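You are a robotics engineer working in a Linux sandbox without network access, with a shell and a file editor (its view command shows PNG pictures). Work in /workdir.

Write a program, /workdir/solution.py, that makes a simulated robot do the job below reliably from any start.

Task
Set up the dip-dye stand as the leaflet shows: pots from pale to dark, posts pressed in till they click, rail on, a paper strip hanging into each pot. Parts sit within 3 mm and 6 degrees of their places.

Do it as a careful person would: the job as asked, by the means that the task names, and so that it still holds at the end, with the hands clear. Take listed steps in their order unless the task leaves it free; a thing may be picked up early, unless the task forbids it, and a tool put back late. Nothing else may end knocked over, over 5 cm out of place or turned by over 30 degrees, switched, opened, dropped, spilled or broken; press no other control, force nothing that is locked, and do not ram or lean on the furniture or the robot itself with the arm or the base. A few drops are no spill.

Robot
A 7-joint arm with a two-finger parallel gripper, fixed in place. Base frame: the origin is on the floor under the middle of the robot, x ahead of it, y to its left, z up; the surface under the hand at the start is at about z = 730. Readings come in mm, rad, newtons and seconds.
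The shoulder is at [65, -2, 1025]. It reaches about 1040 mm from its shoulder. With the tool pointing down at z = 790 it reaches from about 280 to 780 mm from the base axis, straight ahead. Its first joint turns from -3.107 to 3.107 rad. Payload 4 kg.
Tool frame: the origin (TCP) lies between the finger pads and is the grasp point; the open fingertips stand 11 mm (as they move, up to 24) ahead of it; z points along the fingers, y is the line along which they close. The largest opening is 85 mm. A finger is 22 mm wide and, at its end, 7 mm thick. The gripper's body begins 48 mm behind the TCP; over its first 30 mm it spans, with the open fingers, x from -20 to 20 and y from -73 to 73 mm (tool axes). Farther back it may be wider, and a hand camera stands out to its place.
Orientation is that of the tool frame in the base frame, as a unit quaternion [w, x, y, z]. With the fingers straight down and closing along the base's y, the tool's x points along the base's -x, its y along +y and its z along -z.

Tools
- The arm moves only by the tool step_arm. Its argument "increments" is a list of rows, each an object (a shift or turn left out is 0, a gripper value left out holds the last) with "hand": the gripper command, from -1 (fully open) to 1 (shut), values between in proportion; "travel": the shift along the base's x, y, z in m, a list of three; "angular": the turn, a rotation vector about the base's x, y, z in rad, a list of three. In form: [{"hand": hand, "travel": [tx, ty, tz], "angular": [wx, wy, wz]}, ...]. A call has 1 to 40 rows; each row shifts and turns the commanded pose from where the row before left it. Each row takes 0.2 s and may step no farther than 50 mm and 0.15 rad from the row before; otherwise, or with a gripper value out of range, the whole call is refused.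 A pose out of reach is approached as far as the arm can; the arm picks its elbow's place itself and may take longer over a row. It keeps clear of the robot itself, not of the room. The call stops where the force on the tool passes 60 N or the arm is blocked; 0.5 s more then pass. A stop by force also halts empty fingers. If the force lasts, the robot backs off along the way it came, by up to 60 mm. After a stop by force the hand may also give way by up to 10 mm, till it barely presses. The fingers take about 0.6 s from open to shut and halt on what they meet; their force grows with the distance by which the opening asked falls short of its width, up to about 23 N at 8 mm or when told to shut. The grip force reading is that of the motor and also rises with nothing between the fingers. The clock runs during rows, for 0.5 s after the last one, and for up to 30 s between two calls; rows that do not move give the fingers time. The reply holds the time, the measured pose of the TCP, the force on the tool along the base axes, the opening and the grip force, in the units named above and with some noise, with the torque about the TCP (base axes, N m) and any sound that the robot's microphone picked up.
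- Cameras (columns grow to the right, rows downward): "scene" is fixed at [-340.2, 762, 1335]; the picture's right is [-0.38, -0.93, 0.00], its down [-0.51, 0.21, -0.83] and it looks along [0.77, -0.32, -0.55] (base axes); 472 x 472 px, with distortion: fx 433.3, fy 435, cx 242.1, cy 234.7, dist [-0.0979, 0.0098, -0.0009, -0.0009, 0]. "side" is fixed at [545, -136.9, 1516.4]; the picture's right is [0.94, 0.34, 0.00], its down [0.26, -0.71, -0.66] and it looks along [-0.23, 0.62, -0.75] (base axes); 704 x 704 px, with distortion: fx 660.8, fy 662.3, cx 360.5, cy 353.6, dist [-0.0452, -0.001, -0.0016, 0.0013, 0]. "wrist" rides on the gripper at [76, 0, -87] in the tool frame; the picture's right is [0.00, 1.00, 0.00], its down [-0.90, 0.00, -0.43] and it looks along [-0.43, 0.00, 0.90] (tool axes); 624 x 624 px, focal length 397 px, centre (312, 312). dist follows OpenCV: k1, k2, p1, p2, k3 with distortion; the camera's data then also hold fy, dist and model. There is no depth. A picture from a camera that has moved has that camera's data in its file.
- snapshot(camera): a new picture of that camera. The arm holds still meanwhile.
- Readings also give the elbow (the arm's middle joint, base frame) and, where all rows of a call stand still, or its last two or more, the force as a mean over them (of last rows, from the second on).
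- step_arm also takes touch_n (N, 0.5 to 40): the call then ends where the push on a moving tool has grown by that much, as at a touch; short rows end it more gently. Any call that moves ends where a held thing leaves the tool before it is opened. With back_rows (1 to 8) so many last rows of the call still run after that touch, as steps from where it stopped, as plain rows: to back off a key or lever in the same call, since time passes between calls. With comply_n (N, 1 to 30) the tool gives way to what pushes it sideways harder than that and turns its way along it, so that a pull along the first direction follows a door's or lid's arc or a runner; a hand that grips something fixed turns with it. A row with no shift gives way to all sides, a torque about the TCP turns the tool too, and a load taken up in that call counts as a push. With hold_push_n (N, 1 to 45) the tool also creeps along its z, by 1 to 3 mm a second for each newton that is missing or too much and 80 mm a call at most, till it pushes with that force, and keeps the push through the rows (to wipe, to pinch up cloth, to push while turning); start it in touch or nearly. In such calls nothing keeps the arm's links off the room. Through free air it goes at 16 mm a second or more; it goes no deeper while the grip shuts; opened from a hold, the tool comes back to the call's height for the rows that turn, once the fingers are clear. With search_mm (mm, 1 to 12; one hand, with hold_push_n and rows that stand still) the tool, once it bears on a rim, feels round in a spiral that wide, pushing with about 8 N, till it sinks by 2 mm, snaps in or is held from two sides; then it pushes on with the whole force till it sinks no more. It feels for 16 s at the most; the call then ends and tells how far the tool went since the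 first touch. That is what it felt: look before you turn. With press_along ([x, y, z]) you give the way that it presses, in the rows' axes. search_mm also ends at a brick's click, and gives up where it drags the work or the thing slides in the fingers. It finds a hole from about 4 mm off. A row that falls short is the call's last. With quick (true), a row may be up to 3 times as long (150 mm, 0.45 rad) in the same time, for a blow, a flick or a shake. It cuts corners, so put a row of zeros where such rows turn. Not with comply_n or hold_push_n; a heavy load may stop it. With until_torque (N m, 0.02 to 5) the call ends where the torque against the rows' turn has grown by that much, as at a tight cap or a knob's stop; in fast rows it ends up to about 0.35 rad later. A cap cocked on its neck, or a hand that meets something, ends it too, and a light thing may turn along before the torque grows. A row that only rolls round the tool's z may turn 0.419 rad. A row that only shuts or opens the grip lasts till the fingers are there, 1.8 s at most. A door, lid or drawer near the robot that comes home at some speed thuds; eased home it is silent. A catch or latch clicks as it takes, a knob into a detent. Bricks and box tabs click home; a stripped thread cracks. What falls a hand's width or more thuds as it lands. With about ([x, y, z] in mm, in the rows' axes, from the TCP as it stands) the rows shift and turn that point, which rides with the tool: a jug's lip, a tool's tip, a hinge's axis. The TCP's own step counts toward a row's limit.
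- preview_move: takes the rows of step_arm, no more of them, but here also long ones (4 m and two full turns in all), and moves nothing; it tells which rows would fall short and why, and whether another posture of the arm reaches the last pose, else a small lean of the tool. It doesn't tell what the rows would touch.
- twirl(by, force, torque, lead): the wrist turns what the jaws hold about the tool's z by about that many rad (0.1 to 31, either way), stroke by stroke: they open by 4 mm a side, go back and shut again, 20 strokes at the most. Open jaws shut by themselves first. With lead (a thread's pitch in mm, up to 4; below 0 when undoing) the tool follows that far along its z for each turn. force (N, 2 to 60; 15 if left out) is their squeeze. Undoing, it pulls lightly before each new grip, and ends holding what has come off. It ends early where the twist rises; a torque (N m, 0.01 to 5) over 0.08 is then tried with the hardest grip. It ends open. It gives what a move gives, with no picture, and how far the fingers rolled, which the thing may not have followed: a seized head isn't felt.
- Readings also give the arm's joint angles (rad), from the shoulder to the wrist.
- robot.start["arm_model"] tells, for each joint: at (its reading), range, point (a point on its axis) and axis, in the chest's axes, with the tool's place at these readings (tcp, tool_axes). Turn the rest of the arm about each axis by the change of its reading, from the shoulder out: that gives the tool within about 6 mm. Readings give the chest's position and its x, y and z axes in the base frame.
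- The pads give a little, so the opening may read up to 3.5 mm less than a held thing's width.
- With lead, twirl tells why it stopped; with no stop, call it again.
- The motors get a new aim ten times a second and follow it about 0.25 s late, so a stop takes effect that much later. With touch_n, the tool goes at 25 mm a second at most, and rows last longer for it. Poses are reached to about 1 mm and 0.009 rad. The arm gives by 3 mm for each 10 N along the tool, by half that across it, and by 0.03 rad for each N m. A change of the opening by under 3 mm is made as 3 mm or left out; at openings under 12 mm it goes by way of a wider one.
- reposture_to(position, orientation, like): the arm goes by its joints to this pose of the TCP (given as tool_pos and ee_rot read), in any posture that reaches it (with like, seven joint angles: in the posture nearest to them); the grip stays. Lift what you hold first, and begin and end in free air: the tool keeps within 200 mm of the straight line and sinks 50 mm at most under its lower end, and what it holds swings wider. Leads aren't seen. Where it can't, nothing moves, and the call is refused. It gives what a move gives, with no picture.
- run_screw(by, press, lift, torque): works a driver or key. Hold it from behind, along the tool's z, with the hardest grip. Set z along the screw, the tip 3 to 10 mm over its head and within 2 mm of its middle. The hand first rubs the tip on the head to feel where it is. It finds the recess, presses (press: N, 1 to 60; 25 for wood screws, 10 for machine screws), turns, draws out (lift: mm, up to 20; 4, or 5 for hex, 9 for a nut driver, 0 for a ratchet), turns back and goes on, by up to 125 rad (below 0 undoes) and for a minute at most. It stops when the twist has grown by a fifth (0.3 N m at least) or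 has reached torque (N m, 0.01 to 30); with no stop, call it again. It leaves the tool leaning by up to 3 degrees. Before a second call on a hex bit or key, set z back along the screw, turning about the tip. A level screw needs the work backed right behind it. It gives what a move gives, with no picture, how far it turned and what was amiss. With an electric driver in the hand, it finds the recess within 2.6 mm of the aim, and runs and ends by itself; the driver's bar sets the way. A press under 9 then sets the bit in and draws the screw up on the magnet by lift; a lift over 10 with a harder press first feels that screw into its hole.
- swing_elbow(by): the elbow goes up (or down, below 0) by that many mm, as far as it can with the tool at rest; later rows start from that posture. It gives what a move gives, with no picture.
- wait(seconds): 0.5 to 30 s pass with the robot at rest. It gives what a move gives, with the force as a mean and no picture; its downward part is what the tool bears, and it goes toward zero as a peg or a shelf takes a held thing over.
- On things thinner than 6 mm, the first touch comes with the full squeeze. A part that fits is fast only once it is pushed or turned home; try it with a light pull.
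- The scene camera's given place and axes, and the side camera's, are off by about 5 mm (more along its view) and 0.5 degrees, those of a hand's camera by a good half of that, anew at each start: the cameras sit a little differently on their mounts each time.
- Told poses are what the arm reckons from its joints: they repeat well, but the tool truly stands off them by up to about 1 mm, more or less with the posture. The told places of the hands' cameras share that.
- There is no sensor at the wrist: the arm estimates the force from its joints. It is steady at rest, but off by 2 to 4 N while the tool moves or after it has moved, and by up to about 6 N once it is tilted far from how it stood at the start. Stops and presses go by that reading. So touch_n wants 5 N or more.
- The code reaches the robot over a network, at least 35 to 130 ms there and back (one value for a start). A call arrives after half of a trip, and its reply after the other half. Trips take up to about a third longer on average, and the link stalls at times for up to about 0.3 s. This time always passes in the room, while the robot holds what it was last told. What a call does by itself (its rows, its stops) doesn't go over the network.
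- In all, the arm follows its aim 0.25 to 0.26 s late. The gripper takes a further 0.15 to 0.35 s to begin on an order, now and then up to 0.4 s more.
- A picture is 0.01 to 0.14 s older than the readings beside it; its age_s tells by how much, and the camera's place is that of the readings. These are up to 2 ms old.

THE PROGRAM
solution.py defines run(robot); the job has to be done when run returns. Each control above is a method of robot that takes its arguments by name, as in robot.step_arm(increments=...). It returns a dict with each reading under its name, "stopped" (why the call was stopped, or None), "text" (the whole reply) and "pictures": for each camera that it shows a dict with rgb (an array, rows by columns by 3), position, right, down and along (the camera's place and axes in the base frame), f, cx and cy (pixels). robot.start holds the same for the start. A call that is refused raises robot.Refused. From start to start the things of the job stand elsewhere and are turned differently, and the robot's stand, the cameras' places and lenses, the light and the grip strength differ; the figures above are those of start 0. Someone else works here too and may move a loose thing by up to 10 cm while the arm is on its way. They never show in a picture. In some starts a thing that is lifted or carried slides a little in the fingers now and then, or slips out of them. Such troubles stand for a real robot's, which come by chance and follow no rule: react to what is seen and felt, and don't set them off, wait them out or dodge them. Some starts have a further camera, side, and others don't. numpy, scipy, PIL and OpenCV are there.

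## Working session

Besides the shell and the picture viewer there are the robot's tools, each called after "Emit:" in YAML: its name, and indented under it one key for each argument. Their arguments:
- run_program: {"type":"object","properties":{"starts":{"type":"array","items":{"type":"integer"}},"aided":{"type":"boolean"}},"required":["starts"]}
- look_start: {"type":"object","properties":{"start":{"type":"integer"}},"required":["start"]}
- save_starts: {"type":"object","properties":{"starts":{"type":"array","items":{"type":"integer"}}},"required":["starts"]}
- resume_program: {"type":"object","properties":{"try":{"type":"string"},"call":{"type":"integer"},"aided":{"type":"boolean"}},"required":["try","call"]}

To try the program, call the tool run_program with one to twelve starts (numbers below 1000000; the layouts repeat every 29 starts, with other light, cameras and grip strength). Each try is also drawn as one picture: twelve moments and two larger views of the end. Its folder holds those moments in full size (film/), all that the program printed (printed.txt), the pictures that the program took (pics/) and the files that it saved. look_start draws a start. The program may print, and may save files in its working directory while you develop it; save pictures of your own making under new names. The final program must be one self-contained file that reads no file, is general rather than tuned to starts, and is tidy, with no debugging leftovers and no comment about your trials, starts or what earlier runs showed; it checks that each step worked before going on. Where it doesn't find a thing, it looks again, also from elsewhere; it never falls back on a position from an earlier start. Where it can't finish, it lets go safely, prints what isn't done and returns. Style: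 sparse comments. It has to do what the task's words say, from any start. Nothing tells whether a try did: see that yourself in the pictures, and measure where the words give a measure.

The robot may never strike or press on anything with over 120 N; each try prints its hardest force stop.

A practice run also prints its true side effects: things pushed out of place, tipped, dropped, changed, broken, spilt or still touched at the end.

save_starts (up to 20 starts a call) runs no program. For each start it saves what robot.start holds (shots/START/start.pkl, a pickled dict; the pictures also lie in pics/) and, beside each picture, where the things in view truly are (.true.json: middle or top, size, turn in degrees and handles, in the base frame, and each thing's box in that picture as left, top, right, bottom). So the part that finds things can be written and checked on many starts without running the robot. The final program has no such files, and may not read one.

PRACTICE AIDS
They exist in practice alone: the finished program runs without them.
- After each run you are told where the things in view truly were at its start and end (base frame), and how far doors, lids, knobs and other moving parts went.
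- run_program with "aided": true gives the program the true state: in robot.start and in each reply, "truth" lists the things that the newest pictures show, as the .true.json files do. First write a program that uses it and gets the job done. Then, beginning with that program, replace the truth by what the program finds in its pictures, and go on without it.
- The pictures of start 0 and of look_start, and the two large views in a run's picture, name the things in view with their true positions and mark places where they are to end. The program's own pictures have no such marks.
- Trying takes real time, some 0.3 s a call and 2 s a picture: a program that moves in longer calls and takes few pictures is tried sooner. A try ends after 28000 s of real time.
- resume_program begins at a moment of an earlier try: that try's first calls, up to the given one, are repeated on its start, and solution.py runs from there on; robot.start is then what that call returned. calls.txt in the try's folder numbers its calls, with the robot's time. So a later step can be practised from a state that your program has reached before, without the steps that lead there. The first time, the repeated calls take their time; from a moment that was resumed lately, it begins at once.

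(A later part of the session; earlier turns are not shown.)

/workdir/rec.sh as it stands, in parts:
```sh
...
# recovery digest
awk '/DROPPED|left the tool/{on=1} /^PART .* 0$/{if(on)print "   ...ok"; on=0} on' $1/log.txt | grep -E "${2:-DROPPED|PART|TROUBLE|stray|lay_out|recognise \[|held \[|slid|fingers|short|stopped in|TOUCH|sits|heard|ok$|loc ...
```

Emit:
run_program:
  starts: [100,101,102,103,104,105,106,107,108,109,110,111]

```text
start 100: the program ran to its end; ended at 397 s after 258 calls; force stops 0; side effects: none; picture: runs/023_start100/film.png
truly, at the start (base frame, mm): dip stand base middle [316.0, 486.0, 743.0], turned -44.0 degrees; cream dye pot middle [210.0, 748.0, 762.0], turned -51.0 degrees; yellow dye pot middle [44.0, 731.0, 762.0], turned -51.0 degrees; orange dye pot middle [101.0, 661.0, 762.0], turned -51.0 degrees; red dye pot middle [153.0, 818.0, 762.0], turned -51.0 degrees; brown dye pot middle [127.0, 740.0, 762.0], turned -51.0 degrees; slotted rail middle [417.0, 546.0, 736.0], turned -40.0 degrees; paper strip middle [529.0, 204.0, 796.0], turned -50.0 degrees; paper strip middle [561.0, 231.0, 796.0], turned -50.0 degrees; paper strip middle [593.0, 259.0, 796.0], turned -50.0 degrees; paper strip middle [625.0, 286.0, 796.0], turned -50.0 degrees; paper strip middle [657.0, 313.0, 796.0], turned -50.0 degrees; rail post middle [506.0, 307.0, 799.0], turned -50.0 degrees; rail post middle [560.0, 352.0, 799.0], turned -50.0 degrees; strip holder middle [564.0, 293.0, 780.0], turned -50.0 degrees
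truly, at the end (base frame, mm): dip stand base middle [316.0, 486.0, 743.0], turned -44.0 degrees; cream dye pot middle [237.0, 564.0, 774.0], turned 5.0 degrees; yellow dye pot middle [277.0, 525.0, 774.0], turned -6.0 degrees; orange dye pot middle [317.0, 486.0, 774.0], turned -2.0 degrees; red dye pot middle [356.0, 447.0, 774.0], turned 1.0 degrees; brown dye pot middle [396.0, 408.0, 774.0], turned 0.0 degrees; slotted rail middle [316.0, 487.0, 847.0], turned -44.0 degrees; paper strip middle [235.0, 564.0, 819.0], turned -45.0 degrees; paper strip middle [276.0, 525.0, 819.0], turned -45.0 degrees; paper strip middle [316.0, 487.0, 819.0], turned -45.0 degrees; paper strip middle [355.0, 448.0, 819.0], turned -44.0 degrees; paper strip middle [396.0, 408.0, 819.0], turned -45.0 degrees; rail post middle [200.0, 599.0, 802.0], turned -39.0 degrees; rail post middle [432.0, 373.0, 802.0], turned -39.0 degrees; dip stand leaflet middle [538.0, 719.0, 863.0], turned -34.0 degrees; strip holder middle [564.0, 292.0, 780.0], turned -50.0 degrees
The stand is set up.

start 101: the program ran to its end; ended at 400 s after 259 calls; force stops 0; side effects: none; picture: runs/023_start101/film.png
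truly, at the start (base frame, mm): dip stand base middle [351.0, 418.0, 743.0], turned -37.0 degrees; cream dye pot middle [203.0, 700.0, 762.0], turned -45.0 degrees; yellow dye pot middle [41.0, 663.0, 762.0], turned -45.0 degrees; orange dye pot middle [105.0, 600.0, 762.0], turned -45.0 degrees; red dye pot middle [139.0, 763.0, 762.0], turned -45.0 degrees; brown dye pot middle [122.0, 681.0, 762.0], turned -45.0 degrees; slotted rail middle [433.0, 495.0, 736.0], turned -47.0 degrees; paper strip middle [531.0, 127.0, 796.0], turned -49.0 degrees; paper strip middle [562.0, 154.0, 796.0], turned -49.0 degrees; paper strip middle [594.0, 182.0, 796.0], turned -49.0 degrees; paper strip middle [626.0, 209.0, 796.0], turned -49.0 degrees; paper strip middle [658.0, 237.0, 796.0], turned -49.0 degrees; rail post middle [507.0, 229.0, 799.0], turned -49.0 degrees; rail post middle [560.0, 275.0, 799.0], turned -49.0 degrees; strip holder middle [565.0, 216.0, 780.0], turned -49.0 degrees
truly, at the end (base frame, mm): dip stand base middle [351.0, 418.0, 743.0], turned -37.0 degrees; cream dye pot middle [262.0, 485.0, 774.0], turned 30.0 degrees; yellow dye pot middle [306.0, 451.0, 774.0], turned 10.0 degrees; orange dye pot middle [351.0, 418.0, 774.0], turned 13.0 degrees; red dye pot middle [396.0, 384.0, 774.0], turned 14.0 degrees; brown dye pot middle [441.0, 351.0, 774.0], turned 11.0 degrees; slotted rail middle [350.0, 419.0, 847.0], turned -37.0 degrees; paper strip middle [262.0, 486.0, 819.0], turned -37.0 degrees; paper strip middle [307.0, 453.0, 819.0], turned -37.0 degrees; paper strip middle [350.0, 418.0, 819.0], turned -37.0 degrees; paper strip middle [395.0, 385.0, 819.0], turned -37.0 degrees; paper strip middle [439.0, 351.0, 819.0], turned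 -36.0 degrees; rail post middle [222.0, 515.0, 802.0], turned -24.0 degrees; rail post middle [480.0, 320.0, 802.0], turned -25.0 degrees; dip stand leaflet middle [559.0, 632.0, 863.0], turned -60.0 degrees; strip holder middle [564.0, 216.0, 780.0], turned -49.0 degrees
TROUBLE the yellow pot it is not where it was
The stand is set up.

start 102: the program ran to its end; ended at 391 s after 254 calls; force stops 0; side effects: none; picture: runs/023_start102/film.png
truly, at the start (base frame, mm): dip stand base middle [230.0, 483.0, 743.0], turned -40.0 degrees; cream dye pot middle [96.0, 706.0, 762.0], turned -49.0 degrees; yellow dye pot middle [-69.0, 682.0, 762.0], turned -49.0 degrees; orange dye pot middle [-10.0, 614.0, 762.0], turned -49.0 degrees; red dye pot middle [36.0, 774.0, 762.0], turned -49.0 degrees; brown dye pot middle [13.0, 694.0, 762.0], turned -49.0 degrees; slotted rail middle [327.0, 537.0, 736.0], turned -47.0 degrees; paper strip middle [417.0, 167.0, 796.0], turned -52.0 degrees; paper strip middle [450.0, 193.0, 796.0], turned -52.0 degrees; paper strip middle [483.0, 219.0, 796.0], turned -52.0 degrees; paper strip middle [516.0, 245.0, 796.0], turned -52.0 degrees; paper strip middle [549.0, 271.0, 796.0], turned -52.0 degrees; rail post middle [398.0, 270.0, 799.0], turned -52.0 degrees; rail post middle [453.0, 313.0, 799.0], turned -52.0 degrees; strip holder middle [456.0, 254.0, 780.0], turned -52.0 degrees; dip stand leaflet middle [440.0, 699.0, 863.0], turned -51.0 degrees
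truly, at the end (base frame, mm): dip stand base middle [230.0, 483.0, 743.0], turned -40.0 degrees; cream dye pot middle [144.0, 555.0, 774.0], turned 4.0 degrees; yellow dye pot middle [186.0, 519.0, 774.0], turned -10.0 degrees; orange dye pot middle [230.0, 482.0, 774.0], turned -5.0 degrees; red dye pot middle [273.0, 447.0, 774.0], turned -1.0 degrees; brown dye pot middle [316.0, 411.0, 774.0], turned -2.0 degrees; slotted rail middle [231.0, 483.0, 847.0], turned -40.0 degrees; paper strip middle [145.0, 555.0, 819.0], turned -40.0 degrees; paper strip middle [188.0, 520.0, 819.0], turned -40.0 degrees; paper strip middle [232.0, 484.0, 819.0], turned -40.0 degrees; paper strip middle [273.0, 447.0, 819.0], turned -40.0 degrees; paper strip middle [316.0, 411.0, 819.0], turned -40.0 degrees; rail post middle [106.0, 587.0, 802.0], turned -59.0 degrees; rail post middle [354.0, 378.0, 802.0], turned -41.0 degrees; dip stand leaflet middle [440.0, 699.0, 863.0], turned -51.0 degrees; dye tray middle [13.0, 694.0, 736.0], turned -49.0 degrees
The stand is set up.

start 103: the program ran to its end; ended at 406 s after 245 calls; force stops 0; side effects: none; picture: runs/023_start103/film.png
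truly, at the start (base frame, mm): dip stand base middle [331.0, 407.0, 743.0], turned -33.0 degrees; cream dye pot middle [190.0, 685.0, 762.0], turned -44.0 degrees; yellow dye pot middle [28.0, 648.0, 762.0], turned -44.0 degrees; orange dye pot middle [92.0, 585.0, 762.0], turned -44.0 degrees; red dye pot middle [126.0, 748.0, 762.0], turned -44.0 degrees; brown dye pot middle [109.0, 666.0, 762.0], turned -44.0 degrees; slotted rail middle [434.0, 504.0, 736.0], turned -42.0 degrees; paper strip middle [548.0, 131.0, 796.0], turned -47.0 degrees; paper strip middle [579.0, 159.0, 796.0], turned -47.0 degrees; paper strip middle [610.0, 188.0, 796.0], turned -47.0 degrees; paper strip middle [641.0, 216.0, 796.0], turned -47.0 degrees; paper strip middle [671.0, 245.0, 796.0], turned -47.0 degrees; rail post middle [521.0, 232.0, 799.0], turned -47.0 degrees; rail post middle [572.0, 280.0, 799.0], turned -47.0 degrees; dip stand leaflet middle [543.0, 628.0, 863.0], turned -41.0 degrees; strip holder middle [579.0, 221.0, 780.0], turned -47.0 degrees
truly, at the end (base frame, mm): dip stand base middle [331.0, 407.0, 743.0], turned -33.0 degrees; cream dye pot middle [237.0, 467.0, 774.0], turned 34.0 degrees; yellow dye pot middle [285.0, 437.0, 774.0], turned 11.0 degrees; orange dye pot middle [331.0, 407.0, 774.0], turned 16.0 degrees; red dye pot middle [379.0, 377.0, 774.0], turned 18.0 degrees; brown dye pot middle [425.0, 346.0, 774.0], turned 17.0 degrees; slotted rail middle [331.0, 407.0, 847.0], turned -33.0 degrees; paper strip middle [238.0, 468.0, 819.0], turned -33.0 degrees; paper strip middle [285.0, 437.0, 819.0], turned -33.0 degrees; paper strip middle [332.0, 407.0, 819.0], turned -33.0 degrees; paper strip middle [378.0, 376.0, 819.0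], turned -32.0 degrees; paper strip middle [426.0, 346.0, 819.0], turned -33.0 degrees; rail post middle [195.0, 494.0, 802.0], turned -20.0 degrees; rail post middle [468.0, 319.0, 802.0], turned -19.0 degrees; dip stand leaflet middle [543.0, 628.0, 863.0], turned -41.0 degrees; strip holder middle [579.0, 220.0, 780.0], turned -47.0 degrees
The stand is set up.

start 104: the program ran to its end; ended at 454 s after 255 calls; force stops 0; side effects: none; picture: runs/023_start104/film.png
truly, at the start (base frame, mm): dip stand base middle [406.0, 416.0, 743.0], turned -38.0 degrees; cream dye pot middle [267.0, 669.0, 762.0], turned -39.0 degrees; yellow dye pot middle [109.0, 618.0, 762.0], turned -39.0 degrees; orange dye pot middle [178.0, 561.0, 762.0], turned -39.0 degrees; red dye pot middle [197.0, 726.0, 762.0], turned -39.0 degrees; brown dye pot middle [188.0, 643.0, 762.0], turned -39.0 degrees; slotted rail middle [487.0, 492.0, 736.0], turned -43.0 degrees; paper strip middle [609.0, 135.0, 796.0], turned -45.0 degrees; paper strip middle [639.0, 165.0, 796.0], turned -45.0 degrees; paper strip middle [668.0, 194.0, 796.0], turned -45.0 degrees; paper strip middle [698.0, 224.0, 796.0], turned -45.0 degrees; paper strip middle [728.0, 254.0, 796.0], turned -45.0 degrees; rail post middle [578.0, 235.0, 799.0], turned -45.0 degrees; rail post middle [627.0, 285.0, 799.0], turned -45.0 degrees; strip holder middle [636.0, 226.0, 780.0], turned -45.0 degrees
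truly, at the end (base frame, mm): dip stand base middle [406.0, 416.0, 743.0], turned -38.0 degrees; cream dye pot middle [318.0, 485.0, 774.0], turned 31.0 degrees; yellow dye pot middle [362.0, 450.0, 774.0], turned 17.0 degrees; orange dye pot middle [407.0, 417.0, 774.0], turned 25.0 degrees; red dye pot middle [450.0, 382.0, 774.0], turned 24.0 degrees; brown dye pot middle [495.0, 348.0, 774.0], turned 25.0 degrees; slotted rail middle [406.0, 417.0, 847.0], turned -38.0 degrees; paper strip middle [318.0, 486.0, 819.0], turned -38.0 degrees; paper strip middle [363.0, 452.0, 819.0], turned -38.0 degrees; paper strip middle [407.0, 418.0, 819.0], turned -38.0 degrees; paper strip middle [450.0, 383.0, 819.0], turned -37.0 degrees; paper strip middle [494.0, 349.0, 819.0], turned -36.0 degrees; rail post middle [278.0, 515.0, 802.0], turned -19.0 degrees; rail post middle [535.0, 318.0, 802.0], turned -23.0 degrees; dip stand leaflet middle [628.0, 635.0, 863.0], turned -42.0 degrees; strip holder middle [636.0, 226.0, 780.0], turned -45.0 degrees
The stand is set up.

start 105: the program ran to its end; ended at 412 s after 253 calls; force stops 0; side effects: none; picture: runs/023_start105/film.png
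truly, at the start (base frame, mm): dip stand base middle [371.0, 434.0, 743.0], turned -34.0 degrees; cream dye pot middle [233.0, 721.0, 762.0], turned -39.0 degrees; yellow dye pot middle [75.0, 668.0, 762.0], turned -39.0 degrees; orange dye pot middle [146.0, 612.0, 762.0], turned -39.0 degrees; red dye pot middle [163.0, 778.0, 762.0], turned -39.0 degrees; brown dye pot middle [154.0, 695.0, 762.0], turned -39.0 degrees; slotted rail middle [448.0, 551.0, 736.0], turned -37.0 degrees; paper strip middle [584.0, 163.0, 796.0], turned -47.0 degrees; paper strip middle [615.0, 192.0, 796.0], turned -47.0 degrees; paper strip middle [645.0, 220.0, 796.0], turned -47.0 degrees; paper strip middle [676.0, 249.0, 796.0], turned -47.0 degrees; paper strip middle [707.0, 278.0, 796.0], turned -47.0 degrees; rail post middle [556.0, 264.0, 799.0], turned -47.0 degrees; rail post middle [607.0, 312.0, 799.0], turned -47.0 degrees
truly, at the end (base frame, mm): dip stand base middle [371.0, 434.0, 743.0], turned -34.0 degrees; cream dye pot middle [279.0, 497.0, 774.0], turned 33.0 degrees; yellow dye pot middle [325.0, 465.0, 774.0], turned 17.0 degrees; orange dye pot middle [372.0, 433.0, 774.0], turned 25.0 degrees; red dye pot middle [417.0, 402.0, 774.0], turned 24.0 degrees; brown dye pot middle [463.0, 370.0, 774.0], turned 19.0 degrees; slotted rail middle [371.0, 434.0, 847.0], turned -35.0 degrees; paper strip middle [278.0, 499.0, 819.0], turned -35.0 degrees; paper strip middle [326.0, 467.0, 819.0], turned -35.0 degrees; paper strip middle [372.0, 435.0, 819.0], turned -35.0 degrees; paper strip middle [417.0, 402.0, 819.0], turned -34.0 degrees; paper strip middle [463.0, 369.0, 819.0], turned -35.0 degrees; rail post middle [238.0, 525.0, 802.0], turned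 -21.0 degrees; rail post middle [505.0, 342.0, 802.0], turned -22.0 degrees; dip stand leaflet middle [569.0, 703.0, 863.0], turned -39.0 degrees; strip holder middle [614.0, 253.0, 780.0], turned -47.0 degrees
The stand is set up.

start 106: the program ran to its end; ended at 441 s after 281 calls; force stops 0; side effects: none; picture: runs/023_start106/film.png
truly, at the start (base frame, mm): dip stand base middle [300.0, 382.0, 743.0], turned -47.0 degrees; cream dye pot middle [156.0, 656.0, 762.0], turned -37.0 degrees; yellow dye pot middle [0.0, 598.0, 762.0], turned -37.0 degrees; orange dye pot middle [73.0, 544.0, 762.0], turned -37.0 degrees; red dye pot middle [84.0, 710.0, 762.0], turned -37.0 degrees; brown dye pot middle [78.0, 627.0, 762.0], turned -37.0 degrees; slotted rail middle [374.0, 459.0, 736.0], turned -40.0 degrees; paper strip middle [521.0, 86.0, 796.0], turned -39.0 degrees; paper strip middle [547.0, 119.0, 796.0], turned -39.0 degrees; paper strip middle [574.0, 151.0, 796.0], turned -39.0 degrees; paper strip middle [600.0, 184.0, 796.0], turned -39.0 degrees; paper strip middle [627.0, 216.0, 796.0], turned -39.0 degrees; rail post middle [480.0, 183.0, 799.0], turned -39.0 degrees; rail post middle [524.0, 237.0, 799.0], turned -39.0 degrees; dye tray middle [78.0, 627.0, 736.0], turned -37.0 degrees
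truly, at the end (base frame, mm): dip stand base middle [300.0, 382.0, 743.0], turned -47.0 degrees; cream dye pot middle [224.0, 465.0, 774.0], turned 17.0 degrees; yellow dye pot middle [261.0, 422.0, 774.0], turned -2.0 degrees; orange dye pot middle [300.0, 382.0, 774.0], turned 2.0 degrees; red dye pot middle [339.0, 342.0, 774.0], turned 8.0 degrees; brown dye pot middle [376.0, 300.0, 774.0], turned 7.0 degrees; slotted rail middle [300.0, 383.0, 847.0], turned -47.0 degrees; paper strip middle [223.0, 464.0, 819.0], turned -48.0 degrees; paper strip middle [262.0, 423.0, 819.0], turned -47.0 degrees; paper strip middle [300.0, 383.0, 819.0], turned -47.0 degrees; paper strip middle [339.0, 342.0, 819.0], turned -47.0 degrees; paper strip middle [376.0, 300.0, 819.0], turned -47.0 degrees; rail post middle [189.0, 501.0, 802.0], turned -15.0 degrees; rail post middle [410.0, 264.0, 802.0], turned -24.0 degrees; dip stand leaflet middle [535.0, 618.0, 863.0], turned -64.0 degrees; strip holder middle [539.0, 180.0, 780.0], turned -39.0 degrees
TROUBLE the cream pot the arm was stopped on its way
TROUBLE the cream pot the base is not where it was
The stand is set up.

start 107: the program ran to its end; ended at 405 s after 245 calls; force stops 0; side effects: none; picture: runs/023_start107/film.png
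truly, at the start (base frame, mm): dip stand base middle [241.0, 502.0, 743.0], turned -43.0 degrees; cream dye pot middle [127.0, 750.0, 762.0], turned -47.0 degrees; yellow dye pot middle [-37.0, 720.0, 762.0], turned -47.0 degrees; orange dye pot middle [25.0, 654.0, 762.0], turned -47.0 degrees; red dye pot middle [66.0, 816.0, 762.0], turned -47.0 degrees; brown dye pot middle [45.0, 735.0, 762.0], turned -47.0 degrees; slotted rail middle [351.0, 569.0, 736.0], turned -34.0 degrees; paper strip middle [465.0, 204.0, 796.0], turned -46.0 degrees; paper strip middle [496.0, 233.0, 796.0], turned -46.0 degrees; paper strip middle [526.0, 262.0, 796.0], turned -46.0 degrees; paper strip middle [557.0, 291.0, 796.0], turned -46.0 degrees; paper strip middle [587.0, 320.0, 796.0], turned -46.0 degrees; rail post middle [437.0, 305.0, 799.0], turned -46.0 degrees; rail post middle [487.0, 353.0, 799.0], turned -46.0 degrees; dye tray middle [45.0, 735.0, 736.0], turned -47.0 degrees
truly, at the end (base frame, mm): dip stand base middle [241.0, 502.0, 743.0], turned -43.0 degrees; cream dye pot middle [159.0, 580.0, 774.0], turned 2.0 degrees; yellow dye pot middle [200.0, 541.0, 774.0], turned -8.0 degrees; orange dye pot middle [240.0, 502.0, 774.0], turned -3.0 degrees; red dye pot middle [282.0, 464.0, 774.0], turned 0.0 degrees; brown dye pot middle [322.0, 425.0, 774.0], turned -1.0 degrees; slotted rail middle [240.0, 503.0, 847.0], turned -44.0 degrees; paper strip middle [159.0, 580.0, 819.0], turned -44.0 degrees; paper strip middle [200.0, 541.0, 819.0], turned -44.0 degrees; paper strip middle [240.0, 503.0, 819.0], turned -44.0 degrees; paper strip middle [280.0, 464.0, 819.0], turned -44.0 degrees; paper strip middle [321.0, 425.0, 819.0], turned -43.0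 degrees; rail post middle [123.0, 614.0, 802.0], turned -35.0 degrees; rail post middle [358.0, 391.0, 802.0], turned -39.0 degrees; dip stand leaflet middle [493.0, 694.0, 863.0], turned -51.0 degrees; dye tray middle [45.0, 735.0, 736.0], turned -47.0 degrees
The stand is set up.

start 108: the program ran to its end; ended at 402 s after 250 calls; force stops 0; side effects: none; picture: runs/023_start108/film.png
truly, at the start (base frame, mm): dip stand base middle [410.0, 413.0, 743.0], turned -37.0 degrees; cream dye pot middle [276.0, 679.0, 762.0], turned -40.0 degrees; yellow dye pot middle [117.0, 628.0, 762.0], turned -40.0 degrees; orange dye pot middle [187.0, 571.0, 762.0], turned -40.0 degrees; red dye pot middle [207.0, 736.0, 762.0], turned -40.0 degrees; brown dye pot middle [197.0, 653.0, 762.0], turned -40.0 degrees; slotted rail middle [477.0, 499.0, 736.0], turned -47.0 degrees; paper strip middle [609.0, 135.0, 796.0], turned -45.0 degrees; paper strip middle [639.0, 165.0, 796.0], turned -45.0 degrees; paper strip middle [668.0, 194.0, 796.0], turned -45.0 degrees; paper strip middle [698.0, 224.0, 796.0], turned -45.0 degrees; paper strip middle [728.0, 254.0, 796.0], turned -45.0 degrees; rail post middle [578.0, 235.0, 799.0], turned -45.0 degrees; rail post middle [627.0, 285.0, 799.0], turned -45.0 degrees; strip holder middle [636.0, 226.0, 780.0], turned -45.0 degrees; dip stand leaflet middle [622.0, 647.0, 863.0], turned -32.0 degrees
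truly, at the end (base frame, mm): dip stand base middle [410.0, 413.0, 743.0], turned -37.0 degrees; cream dye pot middle [321.0, 481.0, 774.0], turned 31.0 degrees; yellow dye pot middle [365.0, 447.0, 774.0], turned 18.0 degrees; orange dye pot middle [410.0, 413.0, 774.0], turned 26.0 degrees; red dye pot middle [454.0, 379.0, 774.0], turned 24.0 degrees; brown dye pot middle [499.0, 345.0, 774.0], turned 25.0 degrees; slotted rail middle [409.0, 414.0, 847.0], turned -38.0 degrees; paper strip middle [321.0, 481.0, 819.0], turned -38.0 degrees; paper strip middle [366.0, 447.0, 819.0], turned -38.0 degrees; paper strip middle [411.0, 413.0, 819.0], turned -38.0 degrees; paper strip middle [453.0, 380.0, 819.0], turned -38.0 degrees; paper strip middle [498.0, 344.0, 819.0], turned -38.0 degrees; rail post middle [281.0, 512.0, 802.0], turned -17.0 degrees; rail post middle [538.0, 315.0, 802.0], turned -19.0 degrees; dip stand leaflet middle [622.0, 647.0, 863.0], turned -32.0 degrees; strip holder middle [637.0, 226.0, 780.0], turned -45.0 degrees
The stand is set up.

start 109: the program ran to its end; ended at 401 s after 254 calls; force stops 0; side effects: none; picture: runs/023_start109/film.png
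truly, at the start (base frame, mm): dip stand base middle [260.0, 451.0, 743.0], turned -36.0 degrees; cream dye pot middle [135.0, 713.0, 762.0], turned -43.0 degrees; yellow dye pot middle [-26.0, 670.0, 762.0], turned -43.0 degrees; orange dye pot middle [40.0, 610.0, 762.0], turned -43.0 degrees; red dye pot middle [68.0, 774.0, 762.0], turned -43.0 degrees; brown dye pot middle [54.0, 692.0, 762.0], turned -43.0 degrees; slotted rail middle [346.0, 516.0, 736.0], turned -45.0 degrees; paper strip middle [468.0, 124.0, 796.0], turned -45.0 degrees; paper strip middle [497.0, 153.0, 796.0], turned -45.0 degrees; paper strip middle [527.0, 183.0, 796.0], turned -45.0 degrees; paper strip middle [557.0, 213.0, 796.0], turned -45.0 degrees; paper strip middle [587.0, 242.0, 796.0], turned -45.0 degrees; rail post middle [437.0, 224.0, 799.0], turned -45.0 degrees; rail post middle [486.0, 274.0, 799.0], turned -45.0 degrees; dye tray middle [54.0, 692.0, 736.0], turned -43.0 degrees
truly, at the end (base frame, mm): dip stand base middle [260.0, 451.0, 743.0], turned -36.0 degrees; cream dye pot middle [170.0, 518.0, 774.0], turned 27.0 degrees; yellow dye pot middle [215.0, 485.0, 774.0], turned 4.0 degrees; orange dye pot middle [260.0, 451.0, 774.0], turned 9.0 degrees; red dye pot middle [306.0, 418.0, 774.0], turned 12.0 degrees; brown dye pot middle [351.0, 386.0, 774.0], turned 11.0 degrees; slotted rail middle [259.0, 452.0, 847.0], turned -37.0 degrees; paper strip middle [170.0, 519.0, 819.0], turned -37.0 degrees; paper strip middle [215.0, 485.0, 819.0], turned -36.0 degrees; paper strip middle [260.0, 452.0, 819.0], turned -37.0 degrees; paper strip middle [304.0, 419.0, 819.0], turned -36.0 degrees; paper strip middle [350.0, 385.0, 819.0], turned -36.0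 degrees; rail post middle [129.0, 547.0, 802.0], turned -22.0 degrees; rail post middle [391.0, 355.0, 802.0], turned -24.0 degrees; dip stand leaflet middle [470.0, 626.0, 863.0], turned -49.0 degrees; strip holder middle [494.0, 215.0, 780.0], turned -45.0 degrees
The stand is set up.

start 110: the program ran to its end; ended at 414 s after 254 calls; force stops 0; side effects: none; picture: runs/023_start110/film.png
truly, at the start (base frame, mm): dip stand base middle [292.0, 524.0, 743.0], turned -54.0 degrees; cream dye pot middle [167.0, 782.0, 762.0], turned -53.0 degrees; yellow dye pot middle [1.0, 770.0, 762.0], turned -53.0 degrees; orange dye pot middle [55.0, 698.0, 762.0], turned -53.0 degrees; red dye pot middle [113.0, 854.0, 762.0], turned -53.0 degrees; brown dye pot middle [84.0, 776.0, 762.0], turned -53.0 degrees; slotted rail middle [402.0, 603.0, 736.0], turned -37.0 degrees; paper strip middle [499.0, 235.0, 796.0], turned -43.0 degrees; paper strip middle [528.0, 266.0, 796.0], turned -43.0 degrees; paper strip middle [557.0, 296.0, 796.0], turned -43.0 degrees; paper strip middle [586.0, 327.0, 796.0], turned -43.0 degrees; paper strip middle [614.0, 357.0, 796.0], turned -43.0 degrees; rail post middle [465.0, 335.0, 799.0], turned -43.0 degrees; rail post middle [513.0, 385.0, 799.0], turned -43.0 degrees; strip holder middle [524.0, 327.0, 780.0], turned -43.0 degrees
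truly, at the end (base frame, mm): dip stand base middle [292.0, 524.0, 743.0], turned -54.0 degrees; cream dye pot middle [226.0, 615.0, 774.0], turned -9.0 degrees; yellow dye pot middle [260.0, 570.0, 774.0], turned -22.0 degrees; orange dye pot middle [292.0, 524.0, 774.0], turned -18.0 degrees; red dye pot middle [325.0, 479.0, 774.0], turned -13.0 degrees; brown dye pot middle [357.0, 433.0, 774.0], turned -16.0 degrees; slotted rail middle [292.0, 525.0, 847.0], turned -54.0 degrees; paper strip middle [226.0, 617.0, 819.0], turned -54.0 degrees; paper strip middle [259.0, 570.0, 819.0], turned -54.0 degrees; paper strip middle [292.0, 525.0, 819.0], turned -55.0 degrees; paper strip middle [323.0, 480.0, 819.0], turned -54.0 degrees; paper strip middle [357.0, 433.0, 819.0], turned -55.0 degrees; rail post middle [197.0, 656.0, 802.0], turned -47.0 degrees; rail post middle [387.0, 393.0, 802.0], turned -48.0 degrees; dip stand leaflet middle [509.0, 757.0, 863.0], turned -43.0 degrees; strip holder middle [523.0, 327.0, 780.0], turned -43.0 degrees
The stand is set up.

start 111: the program ran to its end; ended at 429 s after 250 calls; force stops 0; side effects: none; picture: runs/023_start111/film.png
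truly, at the start (base frame, mm): dip stand base middle [444.0, 396.0, 743.0], turned -50.0 degrees; cream dye pot middle [302.0, 659.0, 762.0], turned -47.0 degrees; yellow dye pot middle [139.0, 628.0, 762.0], turned -47.0 degrees; orange dye pot middle [200.0, 563.0, 762.0], turned -47.0 degrees; red dye pot middle [240.0, 725.0, 762.0], turned -47.0 degrees; brown dye pot middle [220.0, 644.0, 762.0], turned -47.0 degrees; slotted rail middle [515.0, 493.0, 736.0], turned -46.0 degrees; paper strip middle [628.0, 98.0, 796.0], turned -49.0 degrees; paper strip middle [659.0, 125.0, 796.0], turned -49.0 degrees; paper strip middle [691.0, 153.0, 796.0], turned -49.0 degrees; paper strip middle [723.0, 180.0, 796.0], turned -49.0 degrees; paper strip middle [754.0, 208.0, 796.0], turned -49.0 degrees; rail post middle [603.0, 200.0, 799.0], turned -49.0 degrees; rail post middle [656.0, 246.0, 799.0], turned -49.0 degrees; dye tray middle [220.0, 644.0, 736.0], turned -47.0 degrees
truly, at the end (base frame, mm): dip stand base middle [444.0, 396.0, 743.0], turned -50.0 degrees; cream dye pot middle [372.0, 481.0, 774.0], turned 13.0 degrees; yellow dye pot middle [408.0, 439.0, 774.0], turned 1.0 degrees; orange dye pot middle [444.0, 395.0, 774.0], turned 8.0 degrees; red dye pot middle [480.0, 352.0, 774.0], turned 8.0 degrees; brown dye pot middle [516.0, 310.0, 774.0], turned 7.0 degrees; slotted rail middle [444.0, 397.0, 847.0], turned -50.0 degrees; paper strip middle [372.0, 482.0, 819.0], turned -50.0 degrees; paper strip middle [408.0, 439.0, 819.0], turned -50.0 degrees; paper strip middle [444.0, 398.0, 819.0], turned -49.0 degrees; paper strip middle [479.0, 354.0, 819.0], turned -49.0 degrees; paper strip middle [516.0, 311.0, 819.0], turned -50.0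 degrees; rail post middle [340.0, 520.0, 802.0], turned -29.0 degrees; rail post middle [548.0, 272.0, 802.0], turned -34.0 degrees; dip stand leaflet middle [640.0, 598.0, 863.0], turned -49.0 degrees; strip holder middle [661.0, 187.0, 780.0], turned -49.0 degrees
The stand is set up.
```

```bash
cd /workdir; awk '/PART the cream pot 0/,/PART the yellow/' runs/023_start106/log.txt | sed 's/np.float64//g; s/ \+/ /g' | cut -c1-260 | grep -v "   pot\| pot 0\." | head -110
```

```text
PART the cream pot 0
 fixed scene 0.7284191846847534 [289.8 371.5 756. ] yaw -48.00 tilt 0.00 seen 0.00 sup 0.00
 send 22 {} 85 to [ 303.9 394.3 1045.3] err [ 0.5 -0.4 -0.2] [-0.21 0.07 -0.02] F [-0.1, -0.9, 1.4] w 85.2 q [ 1.3 0.2 0.4 1.7 -0.1 1. 0.1] t 6.2 
 PIC 1 look_at
 base search [((0.7722724676132202), '[301.8 383.5 756. ] yaw -48.00 tilt 0.00 seen 0.00 sup 0.00')]
 send 16 {} 85 to [282. 393.5 906.4] err [ 9.1 -0.3 54.6] [ 0.69 3.17 32.46] F [0.1, -0.9, -0.6] w 85.2 q [ 1.7 0.4 0.6 1.8 0.1 0.9 -1.1] t 10.0 stops so far: 1 | stopped in row 11: the arm was blocked (arm near the robot's body); the commanded pose is now the
TROUBLE the arm was stopped on its way
PART the cream pot 1
 send 1 {} None to [291.1 393.2 961. ] err [0.1 0. 0.3] [-0.02 0.11 0.11] F [-0.3, -0.8, -0.7] w 85.2 q [ 1.7 0.4 0.6 1.8 0.1 0.9 -1.1] t 10.8 stops so far: 1
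 costs [[], [], [], [], []]
 send 13 {} 85 to [ 114.6 581.8 1046.2] err [0.2 0.8 0.7] [-0.22 -0.21 0.11] F [1.1, 0.3, 2.3] w 85.2 q [ 1.5 0.4 0.1 1.4 -0. 0.9 0. ] t 14.0 stops so far: 1
 PIC 2 look_at
 costs [[0.0, 36.0, 30.0, 36.0, 22.0], [38.0, 21.0, 81.0, 0.0, 44.0], [39.0, 0.0, 24.0, 22.0, 29.0], [31.0, 25.0, 0.0, 77.0, 12.0], [26.0, 34.0, 19.0, 47.0, 0.0]]
 send 7 {} 63.0 to [155.5 655.9 839.6] err [-0.2 0. 0.2] [-0.17 0.1 0.34] F [0.0, 0.1, 0.6] w 63.2 q [ 1.5 0.8 0.2 1.3 -0.1 0.8 -0.1] t 16.6 stops so far: 1
 PIC 3 recognise
 recognise [156.2 657.2 783.6] yaw 71.69 tilt 0.05 seen 1.00 sup 0.88 [ 0.3 0.1 -3.2] 
 resembles [205.18 205.85 181.01] [0, 34, 35, 27, 20]
 send 12 {'touch_n': 8} None to [155.8 656. 776.4] err [-0.8 -0.2 -0.2] [-0.33 0.12 0.34] F [-0.2, 0.5, 0.7] w 63.2 q [ 1.5 0.9 0.1 1.3 -0.1 0.6 -0.1] t 20.1 stops so far: 1
 PIC 4 recognise
 recognise [156.5 656.8 783.9] yaw 71.69 tilt 0.03 seen 1.00 sup 0.88 [ 0.2 -0.4 0.3] 
 resembles [148.51 149.89 130.63] [2, 35, 37, 27, 13]
 send 1 {'touch_n': 8} None to [156. 655.6 776.8] err [-1. 0.5 0.3] [-0.17 0.1 0.34] F [-0.2, 0.6, 0.7] w 63.2 q [ 1.5 0.9 0.1 1.3 -0.1 0.6 -0.1] t 21.1 stops so far: 1
 fingers 0.0 w 44.0 26.2 F [0.0, 0.2, 0.0] [155.1 655.6 777. ] stops so far: 1
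 send 2 {} None to [156. 655.6 796.8] err [-0.8 0. 0.6] [-0.17 0.1 0.34] F [1.4, 0.0, 0.1] w 44.0 q [ 1.5 0.9 0.1 1.3 -0.1 0.7 -0.1] t 23.9 stops so far: 1
 send 20 {} None to [227.9 465.6 883.1] err [-1.3 0.2 0.3] [-0.15 -0.19 0.22] F [0.5, -0.9, 0.3] w 44.0 q [ 0.8 0.6 -0.4 1.7 -0. 0.8 1.2] t 28.5 stops so far: 1
 PIC 5 deliver
 held [225.6 467. 889.9] yaw 132.22 tilt 0.08 seen 1.00 sup 0.92 [-0.05 -0.03 -0.39] [-0.03 -0.28 -0. ] 
 base [302.7 385.1 756. ] yaw -47.74 tilt 0.00 seen 0.42 sup 0.31 
TROUBLE the base is not where it was
PART the cream pot 2
 send 23 {} None to [155.9 655.3 797.4] err [-0.4 -0.3 0. ] [-0.15 0.01 0.19] F [0.4, -1.2, 0.2] w 43.5 q [ 1.5 0.9 0.1 1.3 -0. 0.7 -0.2] t 33.9 stops so far: 1
 send 11 {'touch_n': 8} None to [155.9 655.3 772.4] err [-0.3 1. 4.9] [0.11 0.04 0.27] F [0.6, -1.8, 4.4] w 43.5 q [ 1.5 0.9 0.1 1.3 -0. 0.6 -0.2] t 36.7 stops so far: 1
 fingers 63.0 w 62.8 0.1 F [0.8, -1.1, -0.9] [155.6 656.1 777.3] stops so far: 1
 send 6 {} None to [155.9 655.3 910. ] err [-0.7 -0.4 -0.1] [0.11 0.04 0.27] F [0.7, -1.0, -0.9] w 62.8 q [ 1.5 0.8 0.1 1.2 -0. 0.9 -0.2] t 40.1 stops so far: 1
 send 9 {} 85 to [ 316.1 406.2 1045.3] err [-0.6 -0.4 0.5] [0.16 0.16 0.25] F [0.1, -0.5, 0.0] w 85.2 q [ 1.1 0.2 0.2 1.6 -0.1 1. 0.1] t 42.4 stops so far: 1
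 PIC 6 look_at
 base search [((0.7651385068893433), '[301.8 386.5 756. ] yaw -48.00 tilt 0.00 seen 0.00 sup 0.00')]
 send 16 {} 85 to [282. 396.5 906.4] err [-0.1 0.1 0.6] [0.01 0.07 0.12] F [-1.1, -1.0, -0.9] w 85.2 q [ 1.7 0.6 0.6 1.7 0.1 1. -1.7] t 47.7 stops so far: 1
 PIC 7 look_at
 send 13 {} 85 to [284. 370.5 876.5] err [-0.9 -0.6 -0.3] [-0.19 -0.07 0.22] F [1.2, -0.2, -0.1] w 85.2 q [ 1.3 0.3 0.2 2.2 0.3 0.3 -0.6] t 51.0 stops so far: 1
 PIC 8 look_at
 send 13 {} 85 to [309.7 365.8 906.4] err [-0.9 -0.1 0.2] [0.1 0.17 0.27] F [0.1, -0.8, 1.5] w 85.2 q [ 0.1 0.6 -0.9 1.9 0.1 0.6 1. ] t 54.4 stops so far: 1
 PIC 9 look_at
 calibrated [ 0.31 2.29 -7.04] [ 0.02 0.2 -0.04] [300.2 382. 756. ] yaw -47.33 tilt 0.00 seen 0.00 sup 0.00 0.8840262582056893 
 swing [-1. -0.1 0.4] [ 0.5 0.4 -0.3 1.9 -0.4 0.7 1.4]
 send 9 {} 85 to [252. 624.1 970.3] err [-0.6 -0.1 0.5] [-0.33 0.04 0.11] F [1.0, -0.1, 0.5] w 85.2 q [ 1.3 0.6 0.1 1.3 -0.1 0.9 0.3] t 59.0 stops so far: 1
 PIC 10 look_at
 send 5 {} 85 to [134.3 509.9 970.3] err [-1.5 -0.2 0.9] [-0.02 -0.01 0.27] F [0.2, 0.0, 1.5] w 85.2 q [ 1.5 0.3 0.1 1.8 -0. 0.6 0. ] t 60.8 stops so far: 1
 PIC 11 look_at
 send 5 {} 85 to [ 54.1 653. 970.3] err [-1.1 -0.4 0.1] [-0.19 0.02 0.2 ] F [-0.2, 0.0, 0.4] w 85.2 q [ 1.7 0.6 0.1 1.3 -0. 0.8 -0.2] t 62.7 stops so far: 1
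 PIC 12 look_at
 resembles [223.62 225.32 199.32] [0, 35, 35, 28, 23]
 resembles [228.09 229.99 209.11] [0, 37, 38, 30, 24]
 resembles [235.35 239.5 222.92] [0, 40, 40, 31, 26]
 stray 68 0 [156.9 656.5 790.5] yaw -0.00 tilt 0.92 seen 1.00 sup 0.72 0.72 True 
 resembles [167.71 44.86 32.53] [38, 91, 25, 1, 22]
 resembles [170.55 47.93 38.08] [35, 88, 25, 1, 21]
 resembles [177.93 69.13 68.15] [22, 66, 23, 1, 14]
 resembles [75.85 43.69 33.92] [34, 50, 27, 13, 3]
 resembles [81.96 48.98 41.09] [28, 47, 27, 12, 1]
 resembles [89.94 60.07 56.01] [20, 43, 30, 13, 0]
 resembles [34.4 48.44 59.99] [47, 306, 394, 294, 206]
 resembles [40.93 59.86 67.4 ] [40, 231, 302, 284, 233]
 resembles [45.44 61.7 70.72] [37, 208, 269, 227, 218]
 resembles None False
 resembles [205.55 177.91 27.34] [41, 0, 22, 78, 48]
 resembles [205.4 177.27 32.61] [38, 0, 21, 76, 46]
 resembles [61.28 76.53 96.35] [30, 241, 276, 192, 186]
 resembles [ 95.85 100.84 95.67] [10, 50, 52, 35, 9]
 resembles [101.82 107.69 102.12] [9, 48, 50, 35, 10]
 resembles None False
 resembles [211.6 122.11 33.9 ] [39, 21, 0, 26, 35]
 resembles [218.41 127.72 40.23] [36, 21, 0, 25, 34]
 resembles [223.62 225.32 199.3 ] [0, 35, 35, 28, 23]
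 resembles [228.08 229.99 209.09] [0, 37, 38, 30, 24]
 resembles [235.33 239.46 222.9 ] [0, 40, 40, 31, 26]
 stray 68 0 [156.9 656.5 790.5] yaw -0.00 tilt 0.94 seen 1.00 sup 0.71 0.71 True 
 resembles None False
 resembles [205.43 177.96 27.65] [41, 0, 22, 78, 48]
 resembles [205.26 177.29 32.74] [38, 0, 21, 76, 46]
 resembles [76.01 43.85 33.95] [34, 50, 27, 13, 3]
 resembles [81.96 48.98 41.06] [28, 47, 27, 12, 2]
 resembles [89.9 60.02 55.98] [20, 43, 30, 13, 0]
 resembles [167.64 44.87 32.56] [38, 91, 25, 1, 22]
 resembles [170.53 47.88 38.08] [35, 88, 25, 1, 21]
 resembles [177.85 69.15 68.24] [22, 66, 23, 1, 14]
 resembles [132.04 112.06 85.28] [9, 20, 19, 17, 10]
 resembles [88.06 91.54 89.82] [13, 54, 55, 38, 9]
 resembles None False
 resembles [167.71 44.87 32.57] [38, 91, 25, 1, 22]
 resembles [170.55 47.89 38.08] [35, 88, 25, 1, 21]
 resembles [177.83 69.15 68.2 ] [22, 66, 23, 1, 14]
 resembles [223.6 225.33 199.28] [0, 35, 35, 28, 23]
 resembles [228.09 229.92 209.06] [0, 37, 38, 30, 24]
 resembles [235.36 239.5 222.92] [0, 40, 40, 31, 26]
 stray 68 0 [156.9 656.5 790.6] yaw -0.00 tilt 0.98 seen 1.00 sup 0.72 0.72 True 
 resembles [76.01 43.9 33.98] [34, 50, 27, 13, 3]
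 resembles [81.96 48.98 41.08] [28, 47, 27, 12, 1]
 resembles [89.89 59.99 55.95] [20, 43, 30, 13, 0]
 resembles None False
 resembles [211.61 122.12 33.92] [39, 21, 0, 26, 35]
 resembles [218.39 127.73 40.33] [36, 21, 0, 25, 34]
 resembles None False
 resembles [205.55 177.9 27.34] [41, 0, 22, 78, 48]
 resembles [205.42 177.34 32.64] [38, 0, 21, 76, 46]
 resembles None False
 resembles [40.35 59.09 75.79] [41, 356, 462, 335, 202]
 resembles [40.75 55.6 66.48] [41, 251, 323, 250, 210]
 send 6 {} 63.0 to [156.7 655.2 843.3] err [ 0. -0.5 1.2] [0. 0.09 0.22] F [-0.3, 0.1, 1.2] w 63.2 q [ 1.5 0.8 0.1 1.3 -0.1 0.8 0.1] t 65.7 stops so far: 1
 PIC 13 recognise
```

```bash
cd /workdir && for s in 100 101 102 103 104 105 106 107 108 109 110 111; do echo "== $s snaps: $(grep -c 'heard: snap' runs/023_start$s/log.txt) caught $(grep -c caught runs/023_start$s/log.txt)"; grep -h "heard" runs/023_start$s/log.txt | grep -v "heard: snap" | cut -c1-200; grep -h "slid" runs/023_start$s/log.txt | awk '{print}' | sed 's/.*seen/seen/' | grep -v "\[ *-\?[01]\.[0-9]* \+-\?[01]\.[0-9]* \+-\?[01]\.[0-9]* *\] \[" ; done
```

```text
== 100 snaps: 2 caught 0
== 101 snaps: 2 caught 0
== 102 snaps: 2 caught 1
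== 103 snaps: 2 caught 0
== 104 snaps: 2 caught 3
== 105 snaps: 2 caught 1
== 106 snaps: 2 caught 0
seen 1.00 sup 0.88 [ -0.43  -0.61 -26.22] [ 0.08 -0.24 -0.  ]
== 107 snaps: 2 caught 2
seen 1.00 sup 0.89 [-2.67  0.15 -3.05] [-0.1  -2.79 -0.  ]
== 108 snaps: 2 caught 0
== 109 snaps: 2 caught 0
== 110 snaps: 2 caught 2
== 111 snaps: 2 caught 1
```

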